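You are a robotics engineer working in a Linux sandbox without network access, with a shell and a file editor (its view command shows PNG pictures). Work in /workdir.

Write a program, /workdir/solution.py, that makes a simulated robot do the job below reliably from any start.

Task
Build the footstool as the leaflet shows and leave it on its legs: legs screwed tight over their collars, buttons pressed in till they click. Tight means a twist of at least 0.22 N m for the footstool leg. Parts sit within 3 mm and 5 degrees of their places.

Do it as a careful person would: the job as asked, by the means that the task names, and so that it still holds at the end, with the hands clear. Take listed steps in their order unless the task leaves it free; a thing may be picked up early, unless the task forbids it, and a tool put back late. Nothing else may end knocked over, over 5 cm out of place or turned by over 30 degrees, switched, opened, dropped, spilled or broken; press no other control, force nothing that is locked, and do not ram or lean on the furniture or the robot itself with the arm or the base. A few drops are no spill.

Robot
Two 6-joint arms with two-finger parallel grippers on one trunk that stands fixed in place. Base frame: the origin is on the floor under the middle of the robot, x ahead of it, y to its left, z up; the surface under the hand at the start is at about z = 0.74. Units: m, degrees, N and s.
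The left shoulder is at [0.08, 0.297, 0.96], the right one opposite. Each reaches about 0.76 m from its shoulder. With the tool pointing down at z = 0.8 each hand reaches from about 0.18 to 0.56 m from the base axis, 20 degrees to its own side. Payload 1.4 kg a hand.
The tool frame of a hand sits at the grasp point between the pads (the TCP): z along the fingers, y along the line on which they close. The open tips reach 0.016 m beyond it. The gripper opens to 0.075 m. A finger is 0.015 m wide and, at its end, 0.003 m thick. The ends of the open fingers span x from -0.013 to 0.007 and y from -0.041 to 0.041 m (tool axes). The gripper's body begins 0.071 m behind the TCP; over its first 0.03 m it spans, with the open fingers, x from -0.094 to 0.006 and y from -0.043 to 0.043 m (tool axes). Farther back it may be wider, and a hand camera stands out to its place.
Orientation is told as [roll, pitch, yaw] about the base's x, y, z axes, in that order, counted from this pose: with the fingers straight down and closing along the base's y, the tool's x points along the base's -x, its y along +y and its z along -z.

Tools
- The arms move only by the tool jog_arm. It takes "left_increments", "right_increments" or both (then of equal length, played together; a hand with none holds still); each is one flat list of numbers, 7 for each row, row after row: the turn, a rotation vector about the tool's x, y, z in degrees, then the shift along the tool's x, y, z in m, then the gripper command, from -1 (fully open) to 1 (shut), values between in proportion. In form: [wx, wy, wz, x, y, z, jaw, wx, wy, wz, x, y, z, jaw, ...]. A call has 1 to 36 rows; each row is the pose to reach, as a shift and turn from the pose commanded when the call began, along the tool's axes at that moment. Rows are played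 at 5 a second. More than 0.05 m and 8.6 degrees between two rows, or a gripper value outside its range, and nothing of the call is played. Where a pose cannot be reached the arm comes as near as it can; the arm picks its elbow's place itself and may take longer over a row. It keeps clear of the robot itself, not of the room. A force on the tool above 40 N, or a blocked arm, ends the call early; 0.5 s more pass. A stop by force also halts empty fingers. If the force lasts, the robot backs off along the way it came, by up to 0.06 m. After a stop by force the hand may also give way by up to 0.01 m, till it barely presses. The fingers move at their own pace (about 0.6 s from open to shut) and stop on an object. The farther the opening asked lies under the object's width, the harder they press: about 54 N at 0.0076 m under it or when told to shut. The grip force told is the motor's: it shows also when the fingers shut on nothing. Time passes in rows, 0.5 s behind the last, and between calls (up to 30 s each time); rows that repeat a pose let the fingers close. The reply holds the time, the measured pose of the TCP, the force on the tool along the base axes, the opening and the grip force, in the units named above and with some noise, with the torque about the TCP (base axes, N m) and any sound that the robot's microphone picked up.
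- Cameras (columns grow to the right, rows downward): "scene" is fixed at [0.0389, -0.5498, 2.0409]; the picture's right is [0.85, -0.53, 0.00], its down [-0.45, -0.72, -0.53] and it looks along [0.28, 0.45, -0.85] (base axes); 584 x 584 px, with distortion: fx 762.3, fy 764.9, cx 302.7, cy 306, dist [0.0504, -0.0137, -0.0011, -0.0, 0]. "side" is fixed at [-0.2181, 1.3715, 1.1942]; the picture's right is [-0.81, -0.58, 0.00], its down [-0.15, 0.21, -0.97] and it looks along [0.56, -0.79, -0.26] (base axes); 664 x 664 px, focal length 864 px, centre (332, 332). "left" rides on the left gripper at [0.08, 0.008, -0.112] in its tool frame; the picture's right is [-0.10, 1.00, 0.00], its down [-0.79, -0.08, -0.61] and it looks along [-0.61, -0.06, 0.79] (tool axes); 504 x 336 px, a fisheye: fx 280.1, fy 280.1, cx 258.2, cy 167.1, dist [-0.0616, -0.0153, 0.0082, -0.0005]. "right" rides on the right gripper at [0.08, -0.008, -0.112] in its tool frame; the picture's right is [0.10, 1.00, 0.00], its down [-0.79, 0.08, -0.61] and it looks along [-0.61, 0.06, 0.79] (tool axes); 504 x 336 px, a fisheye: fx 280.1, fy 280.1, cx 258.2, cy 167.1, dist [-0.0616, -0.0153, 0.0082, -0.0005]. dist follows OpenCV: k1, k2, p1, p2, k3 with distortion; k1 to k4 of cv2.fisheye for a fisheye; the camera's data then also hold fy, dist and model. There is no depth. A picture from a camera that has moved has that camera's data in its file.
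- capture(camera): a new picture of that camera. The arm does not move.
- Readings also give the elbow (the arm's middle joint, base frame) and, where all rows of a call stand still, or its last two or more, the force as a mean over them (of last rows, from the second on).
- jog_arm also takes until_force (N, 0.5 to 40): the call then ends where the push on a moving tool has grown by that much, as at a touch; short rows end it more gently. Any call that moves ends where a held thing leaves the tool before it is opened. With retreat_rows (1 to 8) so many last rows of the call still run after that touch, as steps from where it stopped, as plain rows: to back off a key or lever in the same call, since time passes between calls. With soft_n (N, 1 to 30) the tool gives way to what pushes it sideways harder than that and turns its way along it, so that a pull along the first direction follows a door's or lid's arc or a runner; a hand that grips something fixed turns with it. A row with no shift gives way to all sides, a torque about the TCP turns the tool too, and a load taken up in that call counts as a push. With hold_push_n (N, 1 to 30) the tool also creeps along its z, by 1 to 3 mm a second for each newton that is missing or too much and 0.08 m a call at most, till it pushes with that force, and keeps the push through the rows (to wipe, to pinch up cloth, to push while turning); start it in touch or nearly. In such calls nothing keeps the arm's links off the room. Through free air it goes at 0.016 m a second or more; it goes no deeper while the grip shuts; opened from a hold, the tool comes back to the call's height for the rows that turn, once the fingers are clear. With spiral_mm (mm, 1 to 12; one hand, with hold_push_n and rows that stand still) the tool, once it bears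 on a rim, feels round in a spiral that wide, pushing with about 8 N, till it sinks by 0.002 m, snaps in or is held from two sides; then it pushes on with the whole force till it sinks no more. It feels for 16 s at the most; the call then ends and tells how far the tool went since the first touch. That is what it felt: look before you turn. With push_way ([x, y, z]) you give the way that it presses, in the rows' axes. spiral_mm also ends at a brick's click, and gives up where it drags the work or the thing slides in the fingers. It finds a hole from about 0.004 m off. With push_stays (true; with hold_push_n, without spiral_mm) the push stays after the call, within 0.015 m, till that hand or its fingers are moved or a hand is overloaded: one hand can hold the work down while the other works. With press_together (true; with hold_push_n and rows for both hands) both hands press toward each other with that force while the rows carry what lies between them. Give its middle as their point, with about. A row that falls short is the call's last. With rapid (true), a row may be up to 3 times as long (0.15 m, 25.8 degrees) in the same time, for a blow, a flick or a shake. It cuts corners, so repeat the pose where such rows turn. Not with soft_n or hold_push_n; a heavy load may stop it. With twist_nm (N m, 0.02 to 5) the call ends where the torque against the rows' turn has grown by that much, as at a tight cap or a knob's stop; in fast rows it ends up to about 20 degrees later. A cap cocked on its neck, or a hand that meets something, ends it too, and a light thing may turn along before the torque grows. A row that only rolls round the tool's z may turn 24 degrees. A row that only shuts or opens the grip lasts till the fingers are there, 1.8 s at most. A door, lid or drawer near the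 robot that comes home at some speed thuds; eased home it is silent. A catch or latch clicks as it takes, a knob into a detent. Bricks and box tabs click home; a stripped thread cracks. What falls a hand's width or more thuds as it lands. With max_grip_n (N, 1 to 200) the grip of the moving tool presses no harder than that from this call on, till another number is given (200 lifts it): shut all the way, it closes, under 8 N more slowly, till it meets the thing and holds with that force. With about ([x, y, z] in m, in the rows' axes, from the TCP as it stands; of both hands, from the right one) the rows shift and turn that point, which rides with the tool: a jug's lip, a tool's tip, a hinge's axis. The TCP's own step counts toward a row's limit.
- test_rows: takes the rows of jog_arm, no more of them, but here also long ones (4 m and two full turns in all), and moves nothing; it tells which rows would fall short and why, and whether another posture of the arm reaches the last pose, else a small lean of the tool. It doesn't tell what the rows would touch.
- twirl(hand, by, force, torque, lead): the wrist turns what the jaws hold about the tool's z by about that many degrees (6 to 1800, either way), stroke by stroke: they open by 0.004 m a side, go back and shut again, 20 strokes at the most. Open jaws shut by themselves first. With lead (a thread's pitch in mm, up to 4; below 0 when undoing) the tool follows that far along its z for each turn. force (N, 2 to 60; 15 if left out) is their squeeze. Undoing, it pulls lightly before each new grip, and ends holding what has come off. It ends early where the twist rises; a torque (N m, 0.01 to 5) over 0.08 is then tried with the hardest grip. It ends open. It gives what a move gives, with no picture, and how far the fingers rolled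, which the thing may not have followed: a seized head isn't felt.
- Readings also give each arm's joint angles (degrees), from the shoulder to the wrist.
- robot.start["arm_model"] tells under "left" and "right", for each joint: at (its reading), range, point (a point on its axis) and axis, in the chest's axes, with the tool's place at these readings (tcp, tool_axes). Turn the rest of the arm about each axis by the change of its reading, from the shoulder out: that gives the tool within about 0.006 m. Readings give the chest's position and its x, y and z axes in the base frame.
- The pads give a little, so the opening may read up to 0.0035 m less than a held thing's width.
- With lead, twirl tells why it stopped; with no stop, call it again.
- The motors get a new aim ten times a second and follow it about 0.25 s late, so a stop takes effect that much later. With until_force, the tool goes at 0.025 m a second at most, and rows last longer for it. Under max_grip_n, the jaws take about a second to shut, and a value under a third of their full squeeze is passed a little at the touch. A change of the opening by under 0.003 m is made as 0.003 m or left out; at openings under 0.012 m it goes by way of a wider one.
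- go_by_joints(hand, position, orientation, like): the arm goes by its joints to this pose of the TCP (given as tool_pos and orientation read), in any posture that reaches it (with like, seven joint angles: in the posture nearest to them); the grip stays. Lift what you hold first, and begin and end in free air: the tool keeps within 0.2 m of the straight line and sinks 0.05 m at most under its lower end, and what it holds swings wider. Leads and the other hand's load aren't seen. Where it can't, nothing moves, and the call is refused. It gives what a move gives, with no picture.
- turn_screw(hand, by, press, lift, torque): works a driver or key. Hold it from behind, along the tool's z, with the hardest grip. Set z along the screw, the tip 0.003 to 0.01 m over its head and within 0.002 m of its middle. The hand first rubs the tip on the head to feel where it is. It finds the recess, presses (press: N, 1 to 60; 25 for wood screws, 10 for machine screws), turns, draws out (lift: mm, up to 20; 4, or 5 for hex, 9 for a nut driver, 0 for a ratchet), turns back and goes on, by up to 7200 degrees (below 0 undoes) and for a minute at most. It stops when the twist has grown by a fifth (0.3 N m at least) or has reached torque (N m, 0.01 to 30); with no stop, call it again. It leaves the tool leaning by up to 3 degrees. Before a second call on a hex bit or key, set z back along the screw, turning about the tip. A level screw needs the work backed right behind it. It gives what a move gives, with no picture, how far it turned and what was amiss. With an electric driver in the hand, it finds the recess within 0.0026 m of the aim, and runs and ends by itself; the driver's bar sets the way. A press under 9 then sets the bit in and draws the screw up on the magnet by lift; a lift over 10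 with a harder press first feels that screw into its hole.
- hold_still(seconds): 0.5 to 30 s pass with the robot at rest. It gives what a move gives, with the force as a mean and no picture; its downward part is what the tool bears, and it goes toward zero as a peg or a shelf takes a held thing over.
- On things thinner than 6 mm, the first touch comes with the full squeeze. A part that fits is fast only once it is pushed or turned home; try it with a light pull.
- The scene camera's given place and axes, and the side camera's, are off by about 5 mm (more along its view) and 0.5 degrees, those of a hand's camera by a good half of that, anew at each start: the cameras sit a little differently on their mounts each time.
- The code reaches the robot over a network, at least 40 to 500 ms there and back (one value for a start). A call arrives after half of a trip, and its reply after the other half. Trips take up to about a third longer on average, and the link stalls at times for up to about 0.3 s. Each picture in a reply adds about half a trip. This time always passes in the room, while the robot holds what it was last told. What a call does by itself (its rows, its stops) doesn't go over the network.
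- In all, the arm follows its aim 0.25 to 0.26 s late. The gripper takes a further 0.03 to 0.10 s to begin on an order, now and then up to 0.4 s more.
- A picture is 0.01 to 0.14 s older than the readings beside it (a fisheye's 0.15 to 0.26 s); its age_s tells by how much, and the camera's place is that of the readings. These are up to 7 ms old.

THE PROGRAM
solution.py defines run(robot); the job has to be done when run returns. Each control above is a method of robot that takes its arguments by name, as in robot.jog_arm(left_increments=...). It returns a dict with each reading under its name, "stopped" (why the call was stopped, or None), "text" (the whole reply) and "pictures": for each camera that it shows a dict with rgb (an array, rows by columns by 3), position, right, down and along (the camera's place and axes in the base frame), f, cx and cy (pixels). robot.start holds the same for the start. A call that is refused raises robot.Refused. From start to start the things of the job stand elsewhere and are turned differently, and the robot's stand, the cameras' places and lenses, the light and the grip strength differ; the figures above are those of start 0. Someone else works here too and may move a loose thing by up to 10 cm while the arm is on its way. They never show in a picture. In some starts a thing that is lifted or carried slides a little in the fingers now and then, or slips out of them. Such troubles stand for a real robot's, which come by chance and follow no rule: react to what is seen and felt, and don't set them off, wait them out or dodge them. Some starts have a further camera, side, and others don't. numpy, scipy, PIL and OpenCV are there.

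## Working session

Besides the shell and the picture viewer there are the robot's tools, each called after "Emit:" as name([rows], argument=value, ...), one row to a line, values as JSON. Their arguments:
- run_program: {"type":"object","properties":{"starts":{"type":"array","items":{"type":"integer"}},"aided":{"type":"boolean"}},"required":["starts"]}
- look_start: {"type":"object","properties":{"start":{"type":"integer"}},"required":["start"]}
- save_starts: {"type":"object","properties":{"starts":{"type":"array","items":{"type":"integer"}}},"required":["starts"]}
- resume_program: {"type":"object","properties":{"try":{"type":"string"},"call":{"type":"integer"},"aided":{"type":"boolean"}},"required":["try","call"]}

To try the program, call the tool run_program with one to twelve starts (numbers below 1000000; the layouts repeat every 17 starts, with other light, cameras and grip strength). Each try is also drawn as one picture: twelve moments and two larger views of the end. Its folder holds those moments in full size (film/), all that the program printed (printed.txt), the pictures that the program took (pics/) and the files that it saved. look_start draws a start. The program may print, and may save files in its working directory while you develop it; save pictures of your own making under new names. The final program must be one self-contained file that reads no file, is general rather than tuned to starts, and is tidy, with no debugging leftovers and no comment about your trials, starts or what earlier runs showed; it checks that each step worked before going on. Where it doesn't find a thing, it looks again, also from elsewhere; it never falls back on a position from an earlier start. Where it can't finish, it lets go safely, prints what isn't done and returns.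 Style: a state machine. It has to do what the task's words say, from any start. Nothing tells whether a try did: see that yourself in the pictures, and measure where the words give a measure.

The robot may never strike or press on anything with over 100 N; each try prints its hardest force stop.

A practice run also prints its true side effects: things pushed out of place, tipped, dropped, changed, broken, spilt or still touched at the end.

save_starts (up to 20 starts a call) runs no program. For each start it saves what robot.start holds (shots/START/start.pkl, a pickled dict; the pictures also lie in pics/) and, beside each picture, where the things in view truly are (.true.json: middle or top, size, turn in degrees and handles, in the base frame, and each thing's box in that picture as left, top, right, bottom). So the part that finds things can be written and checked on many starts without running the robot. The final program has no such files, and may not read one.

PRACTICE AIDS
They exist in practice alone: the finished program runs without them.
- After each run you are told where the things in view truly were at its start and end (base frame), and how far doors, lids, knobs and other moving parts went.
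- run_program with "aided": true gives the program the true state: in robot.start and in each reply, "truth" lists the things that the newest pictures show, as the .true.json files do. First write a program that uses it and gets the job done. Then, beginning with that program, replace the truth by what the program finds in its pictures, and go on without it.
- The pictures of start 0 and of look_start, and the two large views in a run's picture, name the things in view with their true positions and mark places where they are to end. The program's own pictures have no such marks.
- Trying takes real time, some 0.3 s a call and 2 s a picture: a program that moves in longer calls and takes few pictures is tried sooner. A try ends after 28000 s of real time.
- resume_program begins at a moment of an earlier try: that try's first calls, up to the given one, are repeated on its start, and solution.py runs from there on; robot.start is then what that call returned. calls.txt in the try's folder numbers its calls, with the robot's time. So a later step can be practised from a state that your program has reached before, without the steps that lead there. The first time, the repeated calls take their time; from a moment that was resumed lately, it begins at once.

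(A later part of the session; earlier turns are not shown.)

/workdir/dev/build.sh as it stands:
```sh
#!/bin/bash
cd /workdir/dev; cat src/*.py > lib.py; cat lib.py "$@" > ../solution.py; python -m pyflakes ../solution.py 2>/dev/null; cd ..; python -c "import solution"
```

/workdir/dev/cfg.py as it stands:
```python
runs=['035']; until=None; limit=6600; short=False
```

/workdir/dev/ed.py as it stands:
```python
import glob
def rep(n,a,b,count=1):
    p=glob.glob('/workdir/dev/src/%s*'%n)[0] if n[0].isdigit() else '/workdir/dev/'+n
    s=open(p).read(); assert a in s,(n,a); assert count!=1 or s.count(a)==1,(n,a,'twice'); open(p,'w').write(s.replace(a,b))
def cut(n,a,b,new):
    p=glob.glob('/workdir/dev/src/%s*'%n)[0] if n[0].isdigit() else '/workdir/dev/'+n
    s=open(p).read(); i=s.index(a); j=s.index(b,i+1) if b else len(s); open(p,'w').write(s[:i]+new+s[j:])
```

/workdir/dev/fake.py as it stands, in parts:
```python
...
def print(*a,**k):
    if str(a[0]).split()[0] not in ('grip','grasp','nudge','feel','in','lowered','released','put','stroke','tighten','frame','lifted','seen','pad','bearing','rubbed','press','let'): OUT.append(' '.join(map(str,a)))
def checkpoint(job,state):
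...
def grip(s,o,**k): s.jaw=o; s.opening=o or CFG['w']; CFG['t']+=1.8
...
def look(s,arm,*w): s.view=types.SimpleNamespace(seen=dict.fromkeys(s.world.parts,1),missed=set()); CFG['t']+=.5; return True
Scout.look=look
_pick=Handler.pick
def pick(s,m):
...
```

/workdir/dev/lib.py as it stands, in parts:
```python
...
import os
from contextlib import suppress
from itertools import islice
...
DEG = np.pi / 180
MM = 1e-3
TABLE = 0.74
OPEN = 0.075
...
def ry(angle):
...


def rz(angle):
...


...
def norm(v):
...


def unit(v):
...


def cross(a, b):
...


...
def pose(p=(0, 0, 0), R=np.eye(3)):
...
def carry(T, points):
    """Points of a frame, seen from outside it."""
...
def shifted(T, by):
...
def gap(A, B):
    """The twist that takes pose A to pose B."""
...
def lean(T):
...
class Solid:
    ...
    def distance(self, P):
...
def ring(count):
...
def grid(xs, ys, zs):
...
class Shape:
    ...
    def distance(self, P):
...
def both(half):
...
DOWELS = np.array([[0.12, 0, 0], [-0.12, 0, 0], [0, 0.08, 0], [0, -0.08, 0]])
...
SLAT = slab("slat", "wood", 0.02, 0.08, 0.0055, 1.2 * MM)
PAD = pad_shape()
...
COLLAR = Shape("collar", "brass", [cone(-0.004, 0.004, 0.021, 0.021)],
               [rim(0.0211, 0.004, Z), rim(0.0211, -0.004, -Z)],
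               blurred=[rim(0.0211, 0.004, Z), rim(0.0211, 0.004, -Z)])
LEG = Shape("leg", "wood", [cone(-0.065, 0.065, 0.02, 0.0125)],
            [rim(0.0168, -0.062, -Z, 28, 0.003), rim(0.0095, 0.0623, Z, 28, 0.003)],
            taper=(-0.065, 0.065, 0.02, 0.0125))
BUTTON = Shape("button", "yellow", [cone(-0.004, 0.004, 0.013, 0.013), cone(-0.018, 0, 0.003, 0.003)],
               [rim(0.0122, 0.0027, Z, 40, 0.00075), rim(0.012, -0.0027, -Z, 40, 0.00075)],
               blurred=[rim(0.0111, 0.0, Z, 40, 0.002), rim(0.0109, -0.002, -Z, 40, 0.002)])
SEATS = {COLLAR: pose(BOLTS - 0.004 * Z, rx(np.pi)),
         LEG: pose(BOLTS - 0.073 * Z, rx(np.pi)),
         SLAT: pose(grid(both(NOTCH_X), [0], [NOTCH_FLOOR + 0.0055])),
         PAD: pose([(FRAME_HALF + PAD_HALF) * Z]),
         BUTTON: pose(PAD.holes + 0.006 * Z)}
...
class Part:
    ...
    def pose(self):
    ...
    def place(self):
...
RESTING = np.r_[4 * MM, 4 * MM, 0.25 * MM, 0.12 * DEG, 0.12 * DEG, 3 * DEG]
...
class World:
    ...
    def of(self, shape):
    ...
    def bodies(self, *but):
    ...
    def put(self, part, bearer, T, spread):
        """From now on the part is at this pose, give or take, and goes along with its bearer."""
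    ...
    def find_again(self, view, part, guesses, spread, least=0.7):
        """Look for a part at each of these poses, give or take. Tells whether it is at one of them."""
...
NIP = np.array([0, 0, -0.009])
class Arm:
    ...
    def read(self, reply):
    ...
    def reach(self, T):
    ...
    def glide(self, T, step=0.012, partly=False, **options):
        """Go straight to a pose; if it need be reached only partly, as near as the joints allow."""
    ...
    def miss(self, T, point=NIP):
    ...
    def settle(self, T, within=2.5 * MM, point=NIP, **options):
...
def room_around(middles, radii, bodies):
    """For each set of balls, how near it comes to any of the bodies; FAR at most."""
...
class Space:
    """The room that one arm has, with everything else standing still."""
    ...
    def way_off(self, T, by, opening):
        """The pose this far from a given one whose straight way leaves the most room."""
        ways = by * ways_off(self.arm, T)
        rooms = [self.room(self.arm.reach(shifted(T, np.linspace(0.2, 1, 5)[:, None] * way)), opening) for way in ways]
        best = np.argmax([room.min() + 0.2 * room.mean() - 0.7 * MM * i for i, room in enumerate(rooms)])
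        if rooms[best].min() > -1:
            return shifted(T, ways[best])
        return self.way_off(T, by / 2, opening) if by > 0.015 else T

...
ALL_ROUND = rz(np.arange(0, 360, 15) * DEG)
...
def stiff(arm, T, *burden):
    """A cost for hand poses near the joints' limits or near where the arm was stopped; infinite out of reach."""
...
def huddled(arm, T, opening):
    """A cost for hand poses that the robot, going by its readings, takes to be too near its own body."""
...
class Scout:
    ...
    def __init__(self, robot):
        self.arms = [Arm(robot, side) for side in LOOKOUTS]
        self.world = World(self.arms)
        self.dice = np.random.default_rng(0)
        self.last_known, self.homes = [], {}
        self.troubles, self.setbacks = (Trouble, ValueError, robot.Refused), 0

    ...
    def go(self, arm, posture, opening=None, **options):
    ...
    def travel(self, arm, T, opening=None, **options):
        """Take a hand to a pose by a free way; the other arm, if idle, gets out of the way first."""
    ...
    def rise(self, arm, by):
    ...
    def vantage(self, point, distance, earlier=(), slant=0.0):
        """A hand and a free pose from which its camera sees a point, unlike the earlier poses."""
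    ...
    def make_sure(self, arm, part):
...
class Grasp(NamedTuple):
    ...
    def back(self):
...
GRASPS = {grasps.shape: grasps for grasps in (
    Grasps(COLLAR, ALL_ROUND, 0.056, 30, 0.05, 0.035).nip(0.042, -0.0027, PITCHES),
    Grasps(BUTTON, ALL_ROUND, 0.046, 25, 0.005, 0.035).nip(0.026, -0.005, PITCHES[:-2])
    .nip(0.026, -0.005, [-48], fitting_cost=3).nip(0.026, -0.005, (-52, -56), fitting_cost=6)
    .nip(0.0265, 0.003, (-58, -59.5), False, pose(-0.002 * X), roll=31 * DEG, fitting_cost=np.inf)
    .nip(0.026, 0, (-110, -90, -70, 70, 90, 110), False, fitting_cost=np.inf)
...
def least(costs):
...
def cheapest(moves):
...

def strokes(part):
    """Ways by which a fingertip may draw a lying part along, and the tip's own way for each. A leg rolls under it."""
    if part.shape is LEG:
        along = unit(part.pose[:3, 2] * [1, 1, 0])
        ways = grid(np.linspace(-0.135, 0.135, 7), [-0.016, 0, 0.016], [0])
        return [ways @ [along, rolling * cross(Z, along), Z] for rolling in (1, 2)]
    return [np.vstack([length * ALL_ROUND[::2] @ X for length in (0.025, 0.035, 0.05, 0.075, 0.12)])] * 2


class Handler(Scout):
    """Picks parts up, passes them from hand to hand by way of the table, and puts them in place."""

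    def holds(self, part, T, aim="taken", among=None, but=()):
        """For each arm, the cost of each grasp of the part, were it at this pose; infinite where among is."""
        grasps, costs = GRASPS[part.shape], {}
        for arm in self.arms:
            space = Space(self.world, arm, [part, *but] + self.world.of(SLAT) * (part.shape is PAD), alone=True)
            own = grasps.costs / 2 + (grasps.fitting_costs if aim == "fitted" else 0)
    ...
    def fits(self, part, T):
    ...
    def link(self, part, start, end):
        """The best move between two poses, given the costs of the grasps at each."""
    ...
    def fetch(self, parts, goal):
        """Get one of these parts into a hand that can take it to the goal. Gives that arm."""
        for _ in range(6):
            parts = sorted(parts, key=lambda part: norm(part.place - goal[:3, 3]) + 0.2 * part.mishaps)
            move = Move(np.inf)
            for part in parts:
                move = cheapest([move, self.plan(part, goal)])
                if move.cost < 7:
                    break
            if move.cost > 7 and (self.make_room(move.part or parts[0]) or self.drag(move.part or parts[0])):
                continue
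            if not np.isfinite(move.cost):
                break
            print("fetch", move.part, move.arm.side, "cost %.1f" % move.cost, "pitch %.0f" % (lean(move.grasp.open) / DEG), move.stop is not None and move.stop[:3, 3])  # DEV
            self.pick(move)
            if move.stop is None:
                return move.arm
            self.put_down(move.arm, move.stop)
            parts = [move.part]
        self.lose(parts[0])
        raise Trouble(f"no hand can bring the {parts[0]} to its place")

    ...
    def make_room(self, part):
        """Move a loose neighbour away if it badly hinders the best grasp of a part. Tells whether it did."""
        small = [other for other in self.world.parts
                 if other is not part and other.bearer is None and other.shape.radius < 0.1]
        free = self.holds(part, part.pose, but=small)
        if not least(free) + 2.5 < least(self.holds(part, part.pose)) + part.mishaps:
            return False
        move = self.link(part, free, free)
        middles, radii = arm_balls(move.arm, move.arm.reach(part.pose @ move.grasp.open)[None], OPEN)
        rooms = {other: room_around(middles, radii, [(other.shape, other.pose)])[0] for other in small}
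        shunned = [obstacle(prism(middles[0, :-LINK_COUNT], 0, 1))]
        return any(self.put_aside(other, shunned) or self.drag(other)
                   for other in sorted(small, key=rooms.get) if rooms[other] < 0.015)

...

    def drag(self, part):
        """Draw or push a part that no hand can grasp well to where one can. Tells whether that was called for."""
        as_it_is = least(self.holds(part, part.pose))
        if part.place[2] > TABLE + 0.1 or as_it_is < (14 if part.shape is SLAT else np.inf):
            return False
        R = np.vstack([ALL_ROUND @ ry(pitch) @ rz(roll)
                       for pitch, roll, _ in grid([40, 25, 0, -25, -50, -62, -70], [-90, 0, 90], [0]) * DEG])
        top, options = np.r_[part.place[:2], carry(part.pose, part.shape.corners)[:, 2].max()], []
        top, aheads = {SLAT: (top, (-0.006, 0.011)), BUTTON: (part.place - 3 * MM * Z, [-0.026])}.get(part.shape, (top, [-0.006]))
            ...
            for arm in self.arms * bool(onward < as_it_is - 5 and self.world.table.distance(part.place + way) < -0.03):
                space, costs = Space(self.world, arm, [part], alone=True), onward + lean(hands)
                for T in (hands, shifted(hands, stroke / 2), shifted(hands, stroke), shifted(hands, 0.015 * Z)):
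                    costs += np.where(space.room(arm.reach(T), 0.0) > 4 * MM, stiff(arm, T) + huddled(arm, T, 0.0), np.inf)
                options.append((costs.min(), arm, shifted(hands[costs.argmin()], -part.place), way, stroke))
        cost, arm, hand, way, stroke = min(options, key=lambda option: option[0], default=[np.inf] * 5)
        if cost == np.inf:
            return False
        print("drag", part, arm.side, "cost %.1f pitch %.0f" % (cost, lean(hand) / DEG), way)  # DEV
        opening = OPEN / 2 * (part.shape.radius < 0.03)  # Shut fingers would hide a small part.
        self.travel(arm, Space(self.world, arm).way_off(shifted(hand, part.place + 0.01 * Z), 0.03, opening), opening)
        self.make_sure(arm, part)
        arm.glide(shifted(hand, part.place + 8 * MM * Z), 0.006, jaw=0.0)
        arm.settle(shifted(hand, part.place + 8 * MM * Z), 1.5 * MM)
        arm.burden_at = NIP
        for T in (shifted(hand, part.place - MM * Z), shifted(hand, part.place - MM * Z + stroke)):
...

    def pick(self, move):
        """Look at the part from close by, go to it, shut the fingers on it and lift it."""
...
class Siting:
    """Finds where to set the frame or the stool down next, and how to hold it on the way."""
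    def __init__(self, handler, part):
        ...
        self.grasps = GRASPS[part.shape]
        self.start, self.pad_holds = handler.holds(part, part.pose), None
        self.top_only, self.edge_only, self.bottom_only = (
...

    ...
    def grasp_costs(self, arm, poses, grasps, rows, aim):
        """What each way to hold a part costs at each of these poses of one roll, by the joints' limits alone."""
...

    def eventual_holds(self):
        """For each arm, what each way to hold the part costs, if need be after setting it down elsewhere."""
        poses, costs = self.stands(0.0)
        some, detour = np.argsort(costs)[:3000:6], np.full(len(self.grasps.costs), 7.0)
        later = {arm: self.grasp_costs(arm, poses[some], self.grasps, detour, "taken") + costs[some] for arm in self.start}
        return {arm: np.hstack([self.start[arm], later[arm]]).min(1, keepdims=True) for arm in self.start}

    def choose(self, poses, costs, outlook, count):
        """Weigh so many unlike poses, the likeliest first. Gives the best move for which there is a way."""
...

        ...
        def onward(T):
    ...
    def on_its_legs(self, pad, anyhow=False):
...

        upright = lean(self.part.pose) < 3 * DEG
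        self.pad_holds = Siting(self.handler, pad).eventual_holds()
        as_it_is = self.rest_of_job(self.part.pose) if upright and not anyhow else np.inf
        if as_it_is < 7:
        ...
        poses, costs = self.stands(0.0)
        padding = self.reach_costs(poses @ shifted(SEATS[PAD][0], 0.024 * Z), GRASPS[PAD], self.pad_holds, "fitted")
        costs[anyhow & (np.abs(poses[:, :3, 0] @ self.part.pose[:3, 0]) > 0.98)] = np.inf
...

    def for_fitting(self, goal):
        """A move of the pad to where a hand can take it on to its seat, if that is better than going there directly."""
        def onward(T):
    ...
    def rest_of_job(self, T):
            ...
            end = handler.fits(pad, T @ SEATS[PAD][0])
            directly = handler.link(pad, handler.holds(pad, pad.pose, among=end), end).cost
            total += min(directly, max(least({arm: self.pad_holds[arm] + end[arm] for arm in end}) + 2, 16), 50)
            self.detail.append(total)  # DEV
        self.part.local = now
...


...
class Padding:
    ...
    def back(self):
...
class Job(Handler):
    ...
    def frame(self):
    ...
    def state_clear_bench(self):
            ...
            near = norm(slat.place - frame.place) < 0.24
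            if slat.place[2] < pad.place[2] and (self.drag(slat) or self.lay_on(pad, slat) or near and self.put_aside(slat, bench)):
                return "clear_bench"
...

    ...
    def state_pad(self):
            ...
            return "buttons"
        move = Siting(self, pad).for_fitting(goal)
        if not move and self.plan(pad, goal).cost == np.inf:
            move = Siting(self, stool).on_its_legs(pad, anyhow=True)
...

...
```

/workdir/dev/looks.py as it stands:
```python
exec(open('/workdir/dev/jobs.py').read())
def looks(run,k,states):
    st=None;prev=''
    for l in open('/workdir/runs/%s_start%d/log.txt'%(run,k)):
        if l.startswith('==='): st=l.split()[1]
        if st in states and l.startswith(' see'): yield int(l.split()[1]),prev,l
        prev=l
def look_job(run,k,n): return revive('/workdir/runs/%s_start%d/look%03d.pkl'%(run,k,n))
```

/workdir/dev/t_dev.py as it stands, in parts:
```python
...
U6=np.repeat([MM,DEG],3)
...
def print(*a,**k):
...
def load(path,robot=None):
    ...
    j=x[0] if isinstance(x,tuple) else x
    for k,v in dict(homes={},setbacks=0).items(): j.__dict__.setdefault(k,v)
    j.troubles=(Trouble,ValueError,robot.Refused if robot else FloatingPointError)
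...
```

```bash
cd /workdir/dev; cat > src/72_shove.py <<'E'


# ---------------------------------------------------------------- shoving a part along the table

SHARES = np.linspace(0, 1, 7)


class Shove(NamedTuple):
    """The poses that a shoved part passes and the places that the fingertip passes; then, the hand's poses for them."""
    poses: np.ndarray
    tips: np.ndarray
    cost: float = np.inf
    arm: Arm = None
    hands: np.ndarray = None


def side_shoves(part, level, lead, gyration, slants, lengths):
    """Shoves against the sides of a flat part. One that is not aimed at its middle turns it as well."""
    for inward in (X, -X, Y, -Y):
        for aside, slant, length in grid([-0.85, -0.45, 0, 0.45, 0.85], slants, lengths):
            point = (aside * cross(Z, inward) - inward) * part.shape.corners.max(0) + level * Z
            push = rz(slant * DEG) @ inward
            spin = cross(point, push)[2] / gyration ** 2
            arcs = SHARES * length / norm(push + spin * cross(Z, point))
            chords = (arcs * np.sinc(spin * arcs / 2 / np.pi))[:, None] * (rz(spin * arcs / 2) @ push)
            poses = part.pose @ pose(chords, rz(spin * arcs))
            points = point - np.where(SHARES, 4 * MM, lead)[:, None] * inward
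            yield Shove(poses, np.array(list(map(carry, poses, points))))


def shoves(part):
    """The ways to shove a part that lies on the table. A leg is rolled under the fingertip."""
    if part.place[2] > TABLE + 0.04:
        return
    if part.shape is PAD:
        yield from side_shoves(part, 0.0, 0.02, 0.1, (-20, 0, 20), (0.04, 0.07, 0.1, 0.14, 0.18))
    elif part.shape is SLAT:
        yield from side_shoves(part, 2 * MM, 6 * MM, 0.07, [0], (0.03, 0.05, 0.08))
    elif part.shape is LEG:
        for length in (*both(0.016), *both(0.028)):
            ways = SHARES[:, None] * length * unit(cross(Z, part.pose[:3, 2]))
            yield Shove(shifted(part.pose, ways), part.place + 0.015 * Z + 2 * ways - 6 * MM * unit(ways[-1]))
    elif part.shape in (BUTTON, COLLAR):
        for end in np.vstack([length * ring(12) for length in (0.02, 0.04, 0.07, 0.11)]):
            ways, behind = SHARES[:, None] * end, part.shape.corners[:, 0].max() + np.where(SHARES, 4 * MM, 0.013)
            yield Shove(shifted(part.pose, ways), part.place + ways - behind[:, None] * unit(end) + (TABLE - part.place[2]) / 3 * Z)


class Shoving(Siting):
    """Moves a part with the shut fingertips to where a hand can take it better."""

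    def __init__(self, handler, part):
        super().__init__(handler, part)
        self.moving = [part] + self.world.of(SLAT) * (part.shape is PAD)
        feet = DOWELS * (part.shape is PAD)
        self.shoves = [shove for shove in shoves(part) if self.world.table.distance(carry(shove.poses[-1], feet)).max() < -0.04]
        ends, rows = np.reshape([shove.poses[-1] for shove in self.shoves], (-1, 4, 4)), 0 * self.grasps.costs
        self.later = {arm: np.max([self.grasp_costs(arm, ends @ pose(R=rz(by)), self.grasps, rows, "taken") for by in both(4 * DEG)], 0)
                      for arm in handler.arms}

    def is_free(self, shove):
        poses = np.vstack([shifted(shove.poses[2:], 3 * MM * Z), shifted(shove.poses[-1:], 0.1 * Z)[:self.grasps.bulky]])
        room = room_around(np.array([carry(T, self.part.shape.skin) for T in poses]), np.zeros(1),
                           self.world.bodies(*self.moving) + self.world.fixtures)
        return room.min() > (0.02 if self.grasps.bulky else MM)

    def by_hand(self, shove, arm):
        """The shove with the hand turned as suits it best, and what that costs on top."""
        pitches = [0, 20, 40] if self.grasps.bulky else [0, 25, 40, 50, 60, 70]
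        R = np.vstack([ALL_ROUND[::1 + self.grasps.bulky] @ ry(pitch) @ rz(roll)
                       for pitch, roll, _ in grid(pitches, [0, 90, 180, 270], [0])[3:] * DEG])
        corners = grid(both(0.007), both(0.003), [-0.016]) @ R.transpose(0, 2, 1)
        lowest = corners[..., 2:] < corners[..., 2:].min(1, keepdims=True) + MM
        hands = pose(shove.tips[:, None] - np.sum(corners * lowest, 1) / lowest.sum(1), R)
        space, costs = Space(self.world, arm, self.moving, alone=True), stiff(arm, hands[::2]).max(0)
        stages = [(Space(self.world, arm, self.moving[self.grasps.bulky:], alone=True), shifted(hands[0], 4 * MM * Z))]
        for space, stage in stages + [(space, shifted(T, 4 * MM * Z)) for T in hands[2::2]]:
            some = np.isfinite(costs)
            costs[some] += np.where(space.room(arm.reach(stage[some]), 0.0) > 4 * MM, 0, np.inf)
        costs += lean(hands[0]) + huddled(arm, hands[0], 0.0) + huddled(arm, hands[-1], 0.0)
        return shove._replace(cost=shove.cost + costs.min(), arm=arm, hands=hands[:, costs.argmin()])

    def best(self, end, count):
        """Weigh so many free shoves, the likeliest first, given what each grasp costs where the part is to go."""
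        rough = np.min([self.later[arm] + end[arm].min(1)[:, None] for arm in end], (0, 1))
        lengths = [12 * norm(shove.tips[-1] - shove.tips[0]) + self.handler.shoved[self.part.shape] * self.handler.dice.random()
                   for shove in self.shoves]
        weighed = []
        for i in np.argsort(rough + lengths)[:np.isfinite(rough).sum()]:
            if len(weighed) < count and self.is_free(self.shoves[i]):
                shove = self.shoves[i]._replace(cost=lengths[i] + self.handler.onward(self.part, self.shoves[i].poses[-1], end))
                if shove.cost < cheapest(weighed).cost:
                    weighed.append(cheapest(self.by_hand(shove, arm) for arm in self.handler.arms))
                else:
                    count -= 1
        return cheapest(weighed)

    def run(self, shove):
        handler, world, part, arm = self.handler, self.world, self.part, shove.arm
        print("shove", part, arm.side, "cost %.1f pitch %.0f" % (shove.cost, lean(shove.hands[0]) / DEG), gap(part.pose, shove.poses[-1]) / U6, shove.tips[0])  # DEV
        opening = OPEN / 2 * (part.shape.radius < 0.03)  # Shut fingers would hide a small part.
        handler.travel(arm, Space(world, arm).way_off(shifted(shove.hands[0], 0.01 * Z), 0.035, opening), opening)
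        handler.make_sure(arm, part)
        poses, hands = (shifted(T, part.place - shove.poses[0, :3, 3]) for T in (shove.poses, shove.hands))
        arm.glide(shifted(hands[0], 8 * MM * Z), 0.006, jaw=0.0)
        arm.settle(shifted(hands[0], 8 * MM * Z), 1.5 * MM)
        arm.burden_at, bearing = NIP, 3 * Z * (not self.grasps.bulky)
        for T, way in zip(hands, unit(np.diff(shove.tips, axis=0, prepend=shove.tips[:1]))):
            arm.glide(T, 0.005, burden=bearing - 0.6 * norm(self.grasps.weight) * way, free=False, partly=True)
            print("  shoving", arm.miss(T) / MM, arm.force)  # DEV
        arm.glide(shifted(arm.pose, 0.015 * Z - 0.006 * way), 0.006, burden=np.zeros(3), partly=True)
        world.put(part, None, poses[-1], 3 * RESTING)
        handler.rise(arm, 0.035)
        arm.grip(OPEN / 2)
        if self.grasps.bulky:
            arm, T = handler.vantage(part.place, 0.15)
            handler.travel(arm, T, OPEN)
        handler.look(arm)
        guesses = np.vstack([pose(T[:3, 3], rz(np.array([0, -12, 12]) * DEG)) @ shifted(guess, -T[:3, 3])
                             for guess, T in zip(poses, hands)])
        world.find_again(handler.view, part, guesses, 2 * RESTING, handler.view.seen.get(part, 0.65) + 0.05)
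        handler.make_sure(arm, part)
        print("shoved", gap(poses[-1], part.pose) / U6)  # DEV
E
python - <<'E'
from ed import *
cut('60','def strokes(part):','class Handler(Scout):','')
cut('60','    def drag(self, part):','    def pick(self, move):','''    def onward(self, part, T, end):
        """What the best grasp costs to take a part from this pose, given what each costs where it is to go."""
        start = self.holds(part, T, among=end)
        return least({arm: start[arm].min(1) + end[arm].min(1) for arm in self.arms})

    def shove(self, part, goal=None):
        """Shove a part that no hand can take well to where one can. Tells whether that was called for."""
        end = dict.fromkeys(self.arms, np.zeros((1, 1))) if goal is None else self.fits(part, goal)
        as_it_is = self.onward(part, part.pose, end) - self.shoved[part.shape] / 2
        if as_it_is < {SLAT: 12, PAD: 8}.get(part.shape, np.inf):
            return False
        shoving = Shoving(self, part)
        shove = shoving.best(end, 60)
        if shove.cost < as_it_is - 1:
            self.shoved[part.shape] += 1
            shoving.run(shove)
        return shove.cost < as_it_is - 1

''')
rep('60','self.drag(move.part or parts[0])','self.shove(move.part or parts[0])')
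rep('60','self.drag(other)','self.shove(other)')
rep('90','self.drag(slat)','self.shove(slat)')
rep('90','''        move = Siting(self, pad).for_fitting(goal)
''','''        if self.shove(pad, goal):
            return "pad"
        move = Siting(self, pad).for_fitting(goal)
''')
rep('55','self.last_known, self.homes = [], {}','self.last_known, self.homes, self.shoved = [], {}, Counter()')
rep('00','from contextlib import suppress','from collections import Counter\nfrom contextlib import suppress')
cut('70','    def eventual_holds(self):','    def choose(self','')
rep('70','self.start, self.pad_holds = handler.holds(part, part.pose), None','self.start, self.shoving = handler.holds(part, part.pose), None')
rep('70','''        self.pad_holds = Siting(self.handler, pad).eventual_holds()
''','''        self.shoving = Shoving(self.handler, pad)
''')
rep('70','GRASPS[PAD], self.pad_holds, "fitted")','GRASPS[PAD], self.shoving.eventual_holds(), "fitted")')
rep('70','''            directly = handler.link(pad, handler.holds(pad, pad.pose, among=end), end).cost
            total += min(directly, max(least({arm: self.pad_holds[arm] + end[arm] for arm in end}) + 2, 16), 50)
''','''            directly = handler.onward(pad, pad.pose, end)
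            total += directly if directly < 8 else min(directly, max(self.shoving.best(end, 4).cost + 1, 8), 50)
''')
rep('72','''    def is_free(self, shove):''','''    def eventual_holds(self):
        """For each arm, what each way to hold the part costs, if need be after a shove."""
        return {arm: np.hstack([self.start[arm], self.later[arm] + 3]).min(1, keepdims=True) for arm in self.start}

    def is_free(self, shove):''')
rep('50','''        best = np.argmax([room.min() + 0.2 * room.mean() - 0.7 * MM * i for i, room in enumerate(rooms)])
''','''        costs = 0.7 * MM * np.arange(len(ways)) + 2 * MM * huddled(self.arm, shifted(T, ways), opening)
        best = np.argmax([room.min() + 0.2 * room.mean() for room in rooms] - costs)
''')
E
sed -i "s/dict(homes={},setbacks=0)/dict(homes={},setbacks=0,shoved=Counter())/" t_dev.py
sed -i "s/'rubbed','press','let')/'rubbed','press','let','shoving','shoved')/; s/^Scout.look=look/Scout.look=look; World.find_again=lambda *a:True/" fake.py
bash build.sh t_dev.py; time (BEGIN=turn_over UNTIL=buttons python fake.py 8 5); cat /tmp/dry8.txt /tmp/dry5.txt | cut -c1-170
```

```text
== turn_over cpu 0 t 0
shift stool at [0.416, 0.162, 0.753] left cost 3.1 pitch 170 [0.51 0.14 0.84] 105
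shift stool at [0.512, 0.138, 0.841] left cost 16.2 pitch 90 [0.49 0.14 0.89] 128
shift stool at [0.488, 0.138, 0.89] left cost 22.3 pitch 28 [0.44 0.11 0.89] 0
rest 18.41013904952951 [ 0.48  0.49  0.45 16.99]
== slats cpu 51 t 142
fetch slat at [0.459, 0.448, 0.8] left cost 0.6 pitch 20 False
fetch slat at [0.458, 0.523, 0.799] left cost 0.4 pitch 20 False
== pad cpu 51 t 199
shove pad at [0.509, 0.448, 0.772] left cost 15.9 pitch 0 [ 25.26 -41.09   0.18  -0.09   0.05  22.79] [0.38 0.58 0.77]
fetch pad at [0.534, 0.407, 0.772] left cost 14.4 pitch 74 False
== buttons cpu 62 t 286
== end cpu 62 t 286
== turn_over cpu 0 t 0
shift stool at [0.392, 0.162, 0.753] left cost 3.0 pitch 170 [0.39 0.09 0.84] 90
shift stool at [0.392, 0.09, 0.841] left cost 15.5 pitch 90 [0.44 0.16 0.89] 112
shift stool at [0.44, 0.162, 0.89] left cost 20.3 pitch 20 [0.42 0.11 0.89] 0
rest 17.503781614242598 [ 0.25  0.92  0.49 15.84]
== slats cpu 54 t 144
fetch slat at [0.335, 0.473, 0.8] left cost 0.7 pitch 28 False
fetch slat at [0.255, 0.474, 0.799] left cost 0.6 pitch 0 False
== pad cpu 55 t 209
shove pad at [0.355, 0.472, 0.772] left cost 14.8 pitch 0 [ 38.26 -55.13   0.17  -0.07   0.05  31.9 ] [0.23 0.61 0.77]
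fetch pad at [0.393, 0.417, 0.772] left cost 12.9 pitch 74 False
== buttons cpu 65 t 292
== end cpu 65 t 292
real	1m5.768s
user	2m5.983s
sys	0m0.566s
```

```bash
cd /workdir/dev; cat > tmp.py <<'E'
exec(open('/workdir/dev/looks.py').read())
P=builtins.print
g=GRASPS[PAD]
def name(r):
    G=g.all.pick((r,0)); s=G.shut; long=abs(s[1,3])>.085 and abs(G.back[1])>.5
    return '%s as%+.0f sl%+.0f roll%+.0f p%.0f own%.1f'%('L' if long else 'S',100*(s[0,3] if long else s[1,3]),np.arcsin(cross(G.back,s[:3,2])[2])/DEG,s[2,1],lean(G.open)/DEG,g.costs[r])
for k in (8,5):
    job=load('/workdir/dev/jobs/%d_pad.pkl'%k); w=job.world; pad=w.of(PAD)[0]; arm=job.arms[1]
    end=job.fits(pad,job.frame.pose@SEATS[PAD][0]); e=end[arm].min(1)
    P(k,'end best',[(name(r),round(e[r],1)) for r in np.argsort(e)[:4]], np.isfinite(e).sum())
    t=time.time(); s=Shoving(job,pad); P(len(s.shoves),time.time()-t)
    L=s.later[arm]; 
    for i in np.argsort(L.min(0))[:8]:
        r=L[:,i].argmin(); P('  start',gap(pad.pose,s.shoves[i].poses[-1])[[0,1,5]]/U6[[0,1,5]],name(r),'%.1f end %.1f'%(L[r,i],e[r]),s.is_free(s.shoves[i]),'%.1f'%s.by_hand(s.shoves[i]._replace(cost=0),arm).cost)
    L=L+e[:,None]
    for i in np.argsort(L.min(0))[:8]:
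        r=L[:,i].argmin(); P('  total',gap(pad.pose,s.shoves[i].poses[-1])[[0,1,5]]/U6[[0,1,5]],name(r),'%.1f end %.1f'%(L[r,i],e[r]),s.is_free(s.shoves[i]),'%.1f'%s.by_hand(s.shoves[i]._replace(cost=0),arm).cost,'%.1f'%job.onward(pad,s.shoves[i].poses[-1],end))
E
python tmp.py
```

```text
8 end best [('L as-9 sl+30 roll-1 p74 own2.9', np.float64(11.3)), ('L as-9 sl+30 roll-1 p69 own6.5', np.float64(13.1)), ('L as-5 sl+30 roll-1 p74 own1.4', np.float64(17.3)), ('L as-5 sl+30 roll-1 p69 own5.0', np.float64(19.1))] 6
273 4.396069526672363
  start [ 84.27 136.5  -23.74] L as-0 sl-0 roll+1 p71 own0.0 0.2 end inf True 0.2
  start [116.6  -36.64 -35.25] L as-0 sl-10 roll+1 p71 own0.1 0.2 end inf False 0.4
  start [ 60.76 109.38 -18.47] L as-0 sl-10 roll+1 p71 own0.1 0.2 end inf True 0.1
  start [121.72   4.28 -36.34] L as-0 sl-0 roll+1 p71 own0.0 0.2 end inf True 0.2
  start [ 94.83  10.05 -28.26] L as-0 sl-10 roll+1 p71 own0.1 0.2 end inf True 0.1
  start [ 70.5  -26.26 -41.22] L as-0 sl-0 roll+1 p71 own0.0 0.2 end inf True 0.5
  start [ 39.22  54.44 -31.9 ] L as-0 sl-0 roll+1 p71 own0.0 0.2 end inf True 0.0
  start [ 25.    41.25 -22.79] L as-0 sl-10 roll+1 p71 own0.1 0.3 end inf True 0.0
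  total [  39.44 -100.29   42.57] L as-9 sl+30 roll-1 p74 own2.9 13.0 end 11.3 False 0.2 13.8
  total [ 55.77 -64.86  41.02] L as-9 sl+30 roll-1 p74 own2.9 13.1 end 11.3 False 0.1 13.8
  total [ 22.4  -54.7   44.18] L as-9 sl+30 roll-1 p74 own2.9 13.1 end 11.3 False 0.1 14.1
  total [  2.31 -48.7   45.07] L as-9 sl+30 roll-1 p74 own2.9 13.1 end 11.3 False 0.1 14.3
  total [53.18  1.77 43.45] L as-9 sl+30 roll-1 p74 own2.9 13.1 end 11.3 True 0.4 14.1
  total [76.33  2.8  43.84] L as-9 sl+30 roll-1 p74 own2.9 13.1 end 11.3 True 0.4 13.9
  total [  5.75 -80.12  47.84] L as-9 sl+30 roll-1 p74 own2.9 13.2 end 11.3 False 0.1 14.2
  total [  -9.56 -146.93   32.19] L as-9 sl+30 roll-1 p74 own2.9 13.2 end 11.3 False 0.5 13.9
5 end best [('L as-5 sl+30 roll-1 p74 own1.4', np.float64(10.4)), ('L as-9 sl+30 roll-1 p74 own2.9', np.float64(11.1)), ('L as-5 sl+30 roll-1 p69 own5.0', np.float64(12.2)), ('L as-9 sl+30 roll-1 p69 own6.5', np.float64(12.9))] 10
199 3.679455041885376
  start [ 63.36 107.9  -18.47] L as-0 sl-0 roll+1 p71 own0.0 0.3 end inf True 0.0
  start [121.79   1.36 -36.34] L as-0 sl-0 roll+1 p71 own0.0 0.4 end inf True 1.7
  start [ 92.44 -24.59 -27.42] L as-0 sl-10 roll+1 p71 own0.1 0.4 end inf True 0.1
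  start [115.69 -39.42 -35.25] L as-0 sl-0 roll+1 p71 own0.0 0.5 end inf True 0.1
  start [ 95.05   7.78 -28.26] L as-0 sl-0 roll+1 p71 own0.0 0.5 end inf True 1.5
  start [171.77  50.64  -4.77] L as-1 sl-30 roll+1 p74 own0.6 0.5 end inf True 9.1
  start [ 67.67  10.37 -20.19] L as-0 sl-10 roll+1 p71 own0.1 0.5 end inf True 1.4
  start [ 25.98  40.64 -22.79] L as-0 sl-0 roll+1 p71 own0.0 0.5 end inf True 0.3
  total [  37.03 -101.21   42.57] L as-5 sl+30 roll-1 p74 own1.4 11.6 end 10.4 False 0.1 13.9
  total [ 54.2  -66.18  41.02] L as-5 sl+30 roll-1 p74 own1.4 11.7 end 10.4 False 0.2 12.6
  total [76.38  0.98 43.84] L as-5 sl+30 roll-1 p74 own1.4 11.7 end 10.4 True 8.9 12.7
  total [  3.83 -80.23  47.84] L as-5 sl+30 roll-1 p74 own1.4 11.7 end 10.4 False 0.2 15.1
  total [121.63  -6.42  36.34] L as-5 sl+30 roll-1 p74 own1.4 11.7 end 10.4 True 1.8 12.5
  total [ 21.09 -55.22  44.18] L as-5 sl+30 roll-1 p74 own1.4 11.8 end 10.4 True 0.9 13.6
  total [53.21  0.5  43.45] L as-5 sl+30 roll-1 p74 own1.4 11.8 end 10.4 True inf 12.9
  total [  81.85 -137.96   23.74] L as-5 sl+30 roll-1 p74 own1.4 11.8 end 10.4 False 0.0 12.3
```

```bash
cd /workdir/dev; wc -l src/*.py; cat cfg.py; ls
```

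```text
   264 src/00_head.py
   273 src/05_parts.py
   155 src/10_view.py
   199 src/20_belief.py
   199 src/25_trace.py
   186 src/30_world.py
   218 src/35_search.py
   274 src/40_arm.py
   184 src/50_plan.py
   175 src/55_scout.py
   609 src/60_handle.py
   119 src/65_screw.py
   175 src/70_turn.py
   127 src/72_shove.py
    92 src/75_pad.py
   288 src/90_job.py
  3537 total
runs=['035']; until=None; limit=6600; short=False
an1.py
an2.py
an3.py
an4.py
an5.py
ba1.pkl
ba4.pkl
ba5.pkl
ba9.pkl
blk.py
blk2.py
blk3.py
bt.sh
build.sh
cam.py
cfg.py
dims.py
ed.py
fake.py
faulty.py
from_state.py
jobs
jobs.py
keep.pkl
kin.py
lg.sh
lib.py
looks.py
m.py
mont.py
mosaic.py
off.py
src
src_030
src_031
src_034
src_035
state_button.pkl
state_leg.pkl
state_s11.pkl
state_s23.pkl
state_tight.pkl
state_tw0.pkl
state_tw1.pkl
state_tw2.pkl
state_tw3.pkl
state_tw4.pkl
state_wedge.pkl
sum1.sh
sum2.sh
t1.py
t2.py
t3.py
t_common.py
t_dev.py
t_pad.py
t_survey.py
tbody.py
tcover.py
tdet.py
tflip.py
tgive.py
th.py
th2.py
th3.py
thook.py
tl.py
tlook.py
tmp.py
tmp2.py
toff.py
tpad.py
tpeg.py
tpeg2.py
tplan.py
tr.sh
troute.py
truth.py
tsearch.py
x_block.py
x_body.py
x_but.py
x_drag.py
x_fine.py
zb.py
```

```bash
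cd /workdir/dev; cat src/72_shove.py
```

```text
# ---------------------------------------------------------------- shoving a part along the table

SHARES = np.linspace(0, 1, 7)


class Shove(NamedTuple):
    """The poses that a shoved part passes and the places that the fingertip passes; then, the hand's poses for them."""
    poses: np.ndarray
    tips: np.ndarray
    cost: float = np.inf
    arm: Arm = None
    hands: np.ndarray = None


def side_shoves(part, level, lead, gyration, slants, lengths):
    """Shoves against the sides of a flat part. One that is not aimed at its middle turns it as well."""
    for inward in (X, -X, Y, -Y):
        for aside, slant, length in grid([-0.85, -0.45, 0, 0.45, 0.85], slants, lengths):
            point = (aside * cross(Z, inward) - inward) * part.shape.corners.max(0) + level * Z
            push = rz(slant * DEG) @ inward
            spin = cross(point, push)[2] / gyration ** 2
            arcs = SHARES * length / norm(push + spin * cross(Z, point))
            chords = (arcs * np.sinc(spin * arcs / 2 / np.pi))[:, None] * (rz(spin * arcs / 2) @ push)
            poses = part.pose @ pose(chords, rz(spin * arcs))
            points = point - np.where(SHARES, 4 * MM, lead)[:, None] * inward
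            yield Shove(poses, np.array(list(map(carry, poses, points))))


def shoves(part):
    """The ways to shove a part that lies on the table. A leg is rolled under the fingertip."""
    if part.place[2] > TABLE + 0.04:
        return
    if part.shape is PAD:
        yield from side_shoves(part, 0.0, 0.02, 0.1, (-20, 0, 20), (0.04, 0.07, 0.1, 0.14, 0.18))
    elif part.shape is SLAT:
        yield from side_shoves(part, 2 * MM, 6 * MM, 0.07, [0], (0.03, 0.05, 0.08))
    elif part.shape is LEG:
        for length in (*both(0.016), *both(0.028)):
            ways = SHARES[:, None] * length * unit(cross(Z, part.pose[:3, 2]))
            yield Shove(shifted(part.pose, ways), part.place + 0.015 * Z + 2 * ways - 6 * MM * unit(ways[-1]))
    elif part.shape in (BUTTON, COLLAR):
        for end in np.vstack([length * ring(12) for length in (0.02, 0.04, 0.07, 0.11)]):
            ways, behind = SHARES[:, None] * end, part.shape.corners[:, 0].max() + np.where(SHARES, 4 * MM, 0.013)
            yield Shove(shifted(part.pose, ways), part.place + ways - behind[:, None] * unit(end) + (TABLE - part.place[2]) / 3 * Z)


class Shoving(Siting):
    """Moves a part with the shut fingertips to where a hand can take it better."""

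    def __init__(self, handler, part):
        super().__init__(handler, part)
        self.moving = [part] + self.world.of(SLAT) * (part.shape is PAD)
        feet = DOWELS * (part.shape is PAD)
        self.shoves = [shove for shove in shoves(part) if self.world.table.distance(carry(shove.poses[-1], feet)).max() < -0.04]
        ends, rows = np.reshape([shove.poses[-1] for shove in self.shoves], (-1, 4, 4)), 0 * self.grasps.costs
        self.later = {arm: np.max([self.grasp_costs(arm, ends @ pose(R=rz(by)), self.grasps, rows, "taken") for by in both(4 * DEG)], 0)
                      for arm in handler.arms}

    def eventual_holds(self):
        """For each arm, what each way to hold the part costs, if need be after a shove."""
        return {arm: np.hstack([self.start[arm], self.later[arm] + 3]).min(1, keepdims=True) for arm in self.start}

    def is_free(self, shove):
        poses = np.vstack([shifted(shove.poses[2:], 3 * MM * Z), shifted(shove.poses[-1:], 0.1 * Z)[:self.grasps.bulky]])
        room = room_around(np.array([carry(T, self.part.shape.skin) for T in poses]), np.zeros(1),
                           self.world.bodies(*self.moving) + self.world.fixtures)
        return room.min() > (0.02 if self.grasps.bulky else MM)

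    def by_hand(self, shove, arm):
        """The shove with the hand turned as suits it best, and what that costs on top."""
        pitches = [0, 20, 40] if self.grasps.bulky else [0, 25, 40, 50, 60, 70]
        R = np.vstack([ALL_ROUND[::1 + self.grasps.bulky] @ ry(pitch) @ rz(roll)
                       for pitch, roll, _ in grid(pitches, [0, 90, 180, 270], [0])[3:] * DEG])
        corners = grid(both(0.007), both(0.003), [-0.016]) @ R.transpose(0, 2, 1)
        lowest = corners[..., 2:] < corners[..., 2:].min(1, keepdims=True) + MM
        hands = pose(shove.tips[:, None] - np.sum(corners * lowest, 1) / lowest.sum(1), R)
        space, costs = Space(self.world, arm, self.moving, alone=True), stiff(arm, hands[::2]).max(0)
        stages = [(Space(self.world, arm, self.moving[self.grasps.bulky:], alone=True), shifted(hands[0], 4 * MM * Z))]
        for space, stage in stages + [(space, shifted(T, 4 * MM * Z)) for T in hands[2::2]]:
            some = np.isfinite(costs)
            costs[some] += np.where(space.room(arm.reach(stage[some]), 0.0) > 4 * MM, 0, np.inf)
        costs += lean(hands[0]) + huddled(arm, hands[0], 0.0) + huddled(arm, hands[-1], 0.0)
        return shove._replace(cost=shove.cost + costs.min(), arm=arm, hands=hands[:, costs.argmin()])

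    def best(self, end, count):
        """Weigh so many free shoves, the likeliest first, given what each grasp costs where the part is to go."""
        rough = np.min([self.later[arm] + end[arm].min(1)[:, None] for arm in end], (0, 1))
        lengths = [12 * norm(shove.tips[-1] - shove.tips[0]) + self.handler.shoved[self.part.shape] * self.handler.dice.random()
                   for shove in self.shoves]
        weighed = []
        for i in np.argsort(rough + lengths)[:np.isfinite(rough).sum()]:
            if len(weighed) < count and self.is_free(self.shoves[i]):
                shove = self.shoves[i]._replace(cost=lengths[i] + self.handler.onward(self.part, self.shoves[i].poses[-1], end))
                if shove.cost < cheapest(weighed).cost:
                    weighed.append(cheapest(self.by_hand(shove, arm) for arm in self.handler.arms))
                else:
                    count -= 1
        return cheapest(weighed)

    def run(self, shove):
        handler, world, part, arm = self.handler, self.world, self.part, shove.arm
        print("shove", part, arm.side, "cost %.1f pitch %.0f" % (shove.cost, lean(shove.hands[0]) / DEG), gap(part.pose, shove.poses[-1]) / U6, shove.tips[0])  # DEV
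        opening = OPEN / 2 * (part.shape.radius < 0.03)  # Shut fingers would hide a small part.
        handler.travel(arm, Space(world, arm).way_off(shifted(shove.hands[0], 0.01 * Z), 0.035, opening), opening)
        handler.make_sure(arm, part)
        poses, hands = (shifted(T, part.place - shove.poses[0, :3, 3]) for T in (shove.poses, shove.hands))
        arm.glide(shifted(hands[0], 8 * MM * Z), 0.006, jaw=0.0)
        arm.settle(shifted(hands[0], 8 * MM * Z), 1.5 * MM)
        arm.burden_at, bearing = NIP, 3 * Z * (not self.grasps.bulky)
        for T, way in zip(hands, unit(np.diff(shove.tips, axis=0, prepend=shove.tips[:1]))):
            arm.glide(T, 0.005, burden=bearing - 0.6 * norm(self.grasps.weight) * way, free=False, partly=True)
            print("  shoving", arm.miss(T) / MM, arm.force)  # DEV
        arm.glide(shifted(arm.pose, 0.015 * Z - 0.006 * way), 0.006, burden=np.zeros(3), partly=True)
        world.put(part, None, poses[-1], 3 * RESTING)
        handler.rise(arm, 0.035)
        arm.grip(OPEN / 2)
        if self.grasps.bulky:
            arm, T = handler.vantage(part.place, 0.15)
            handler.travel(arm, T, OPEN)
        handler.look(arm)
        guesses = np.vstack([pose(T[:3, 3], rz(np.array([0, -12, 12]) * DEG)) @ shifted(guess, -T[:3, 3])
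                             for guess, T in zip(poses, hands)])
        world.find_again(handler.view, part, guesses, 2 * RESTING, handler.view.seen.get(part, 0.65) + 0.05)
        handler.make_sure(arm, part)
        print("shoved", gap(poses[-1], part.pose) / U6)  # DEV
```

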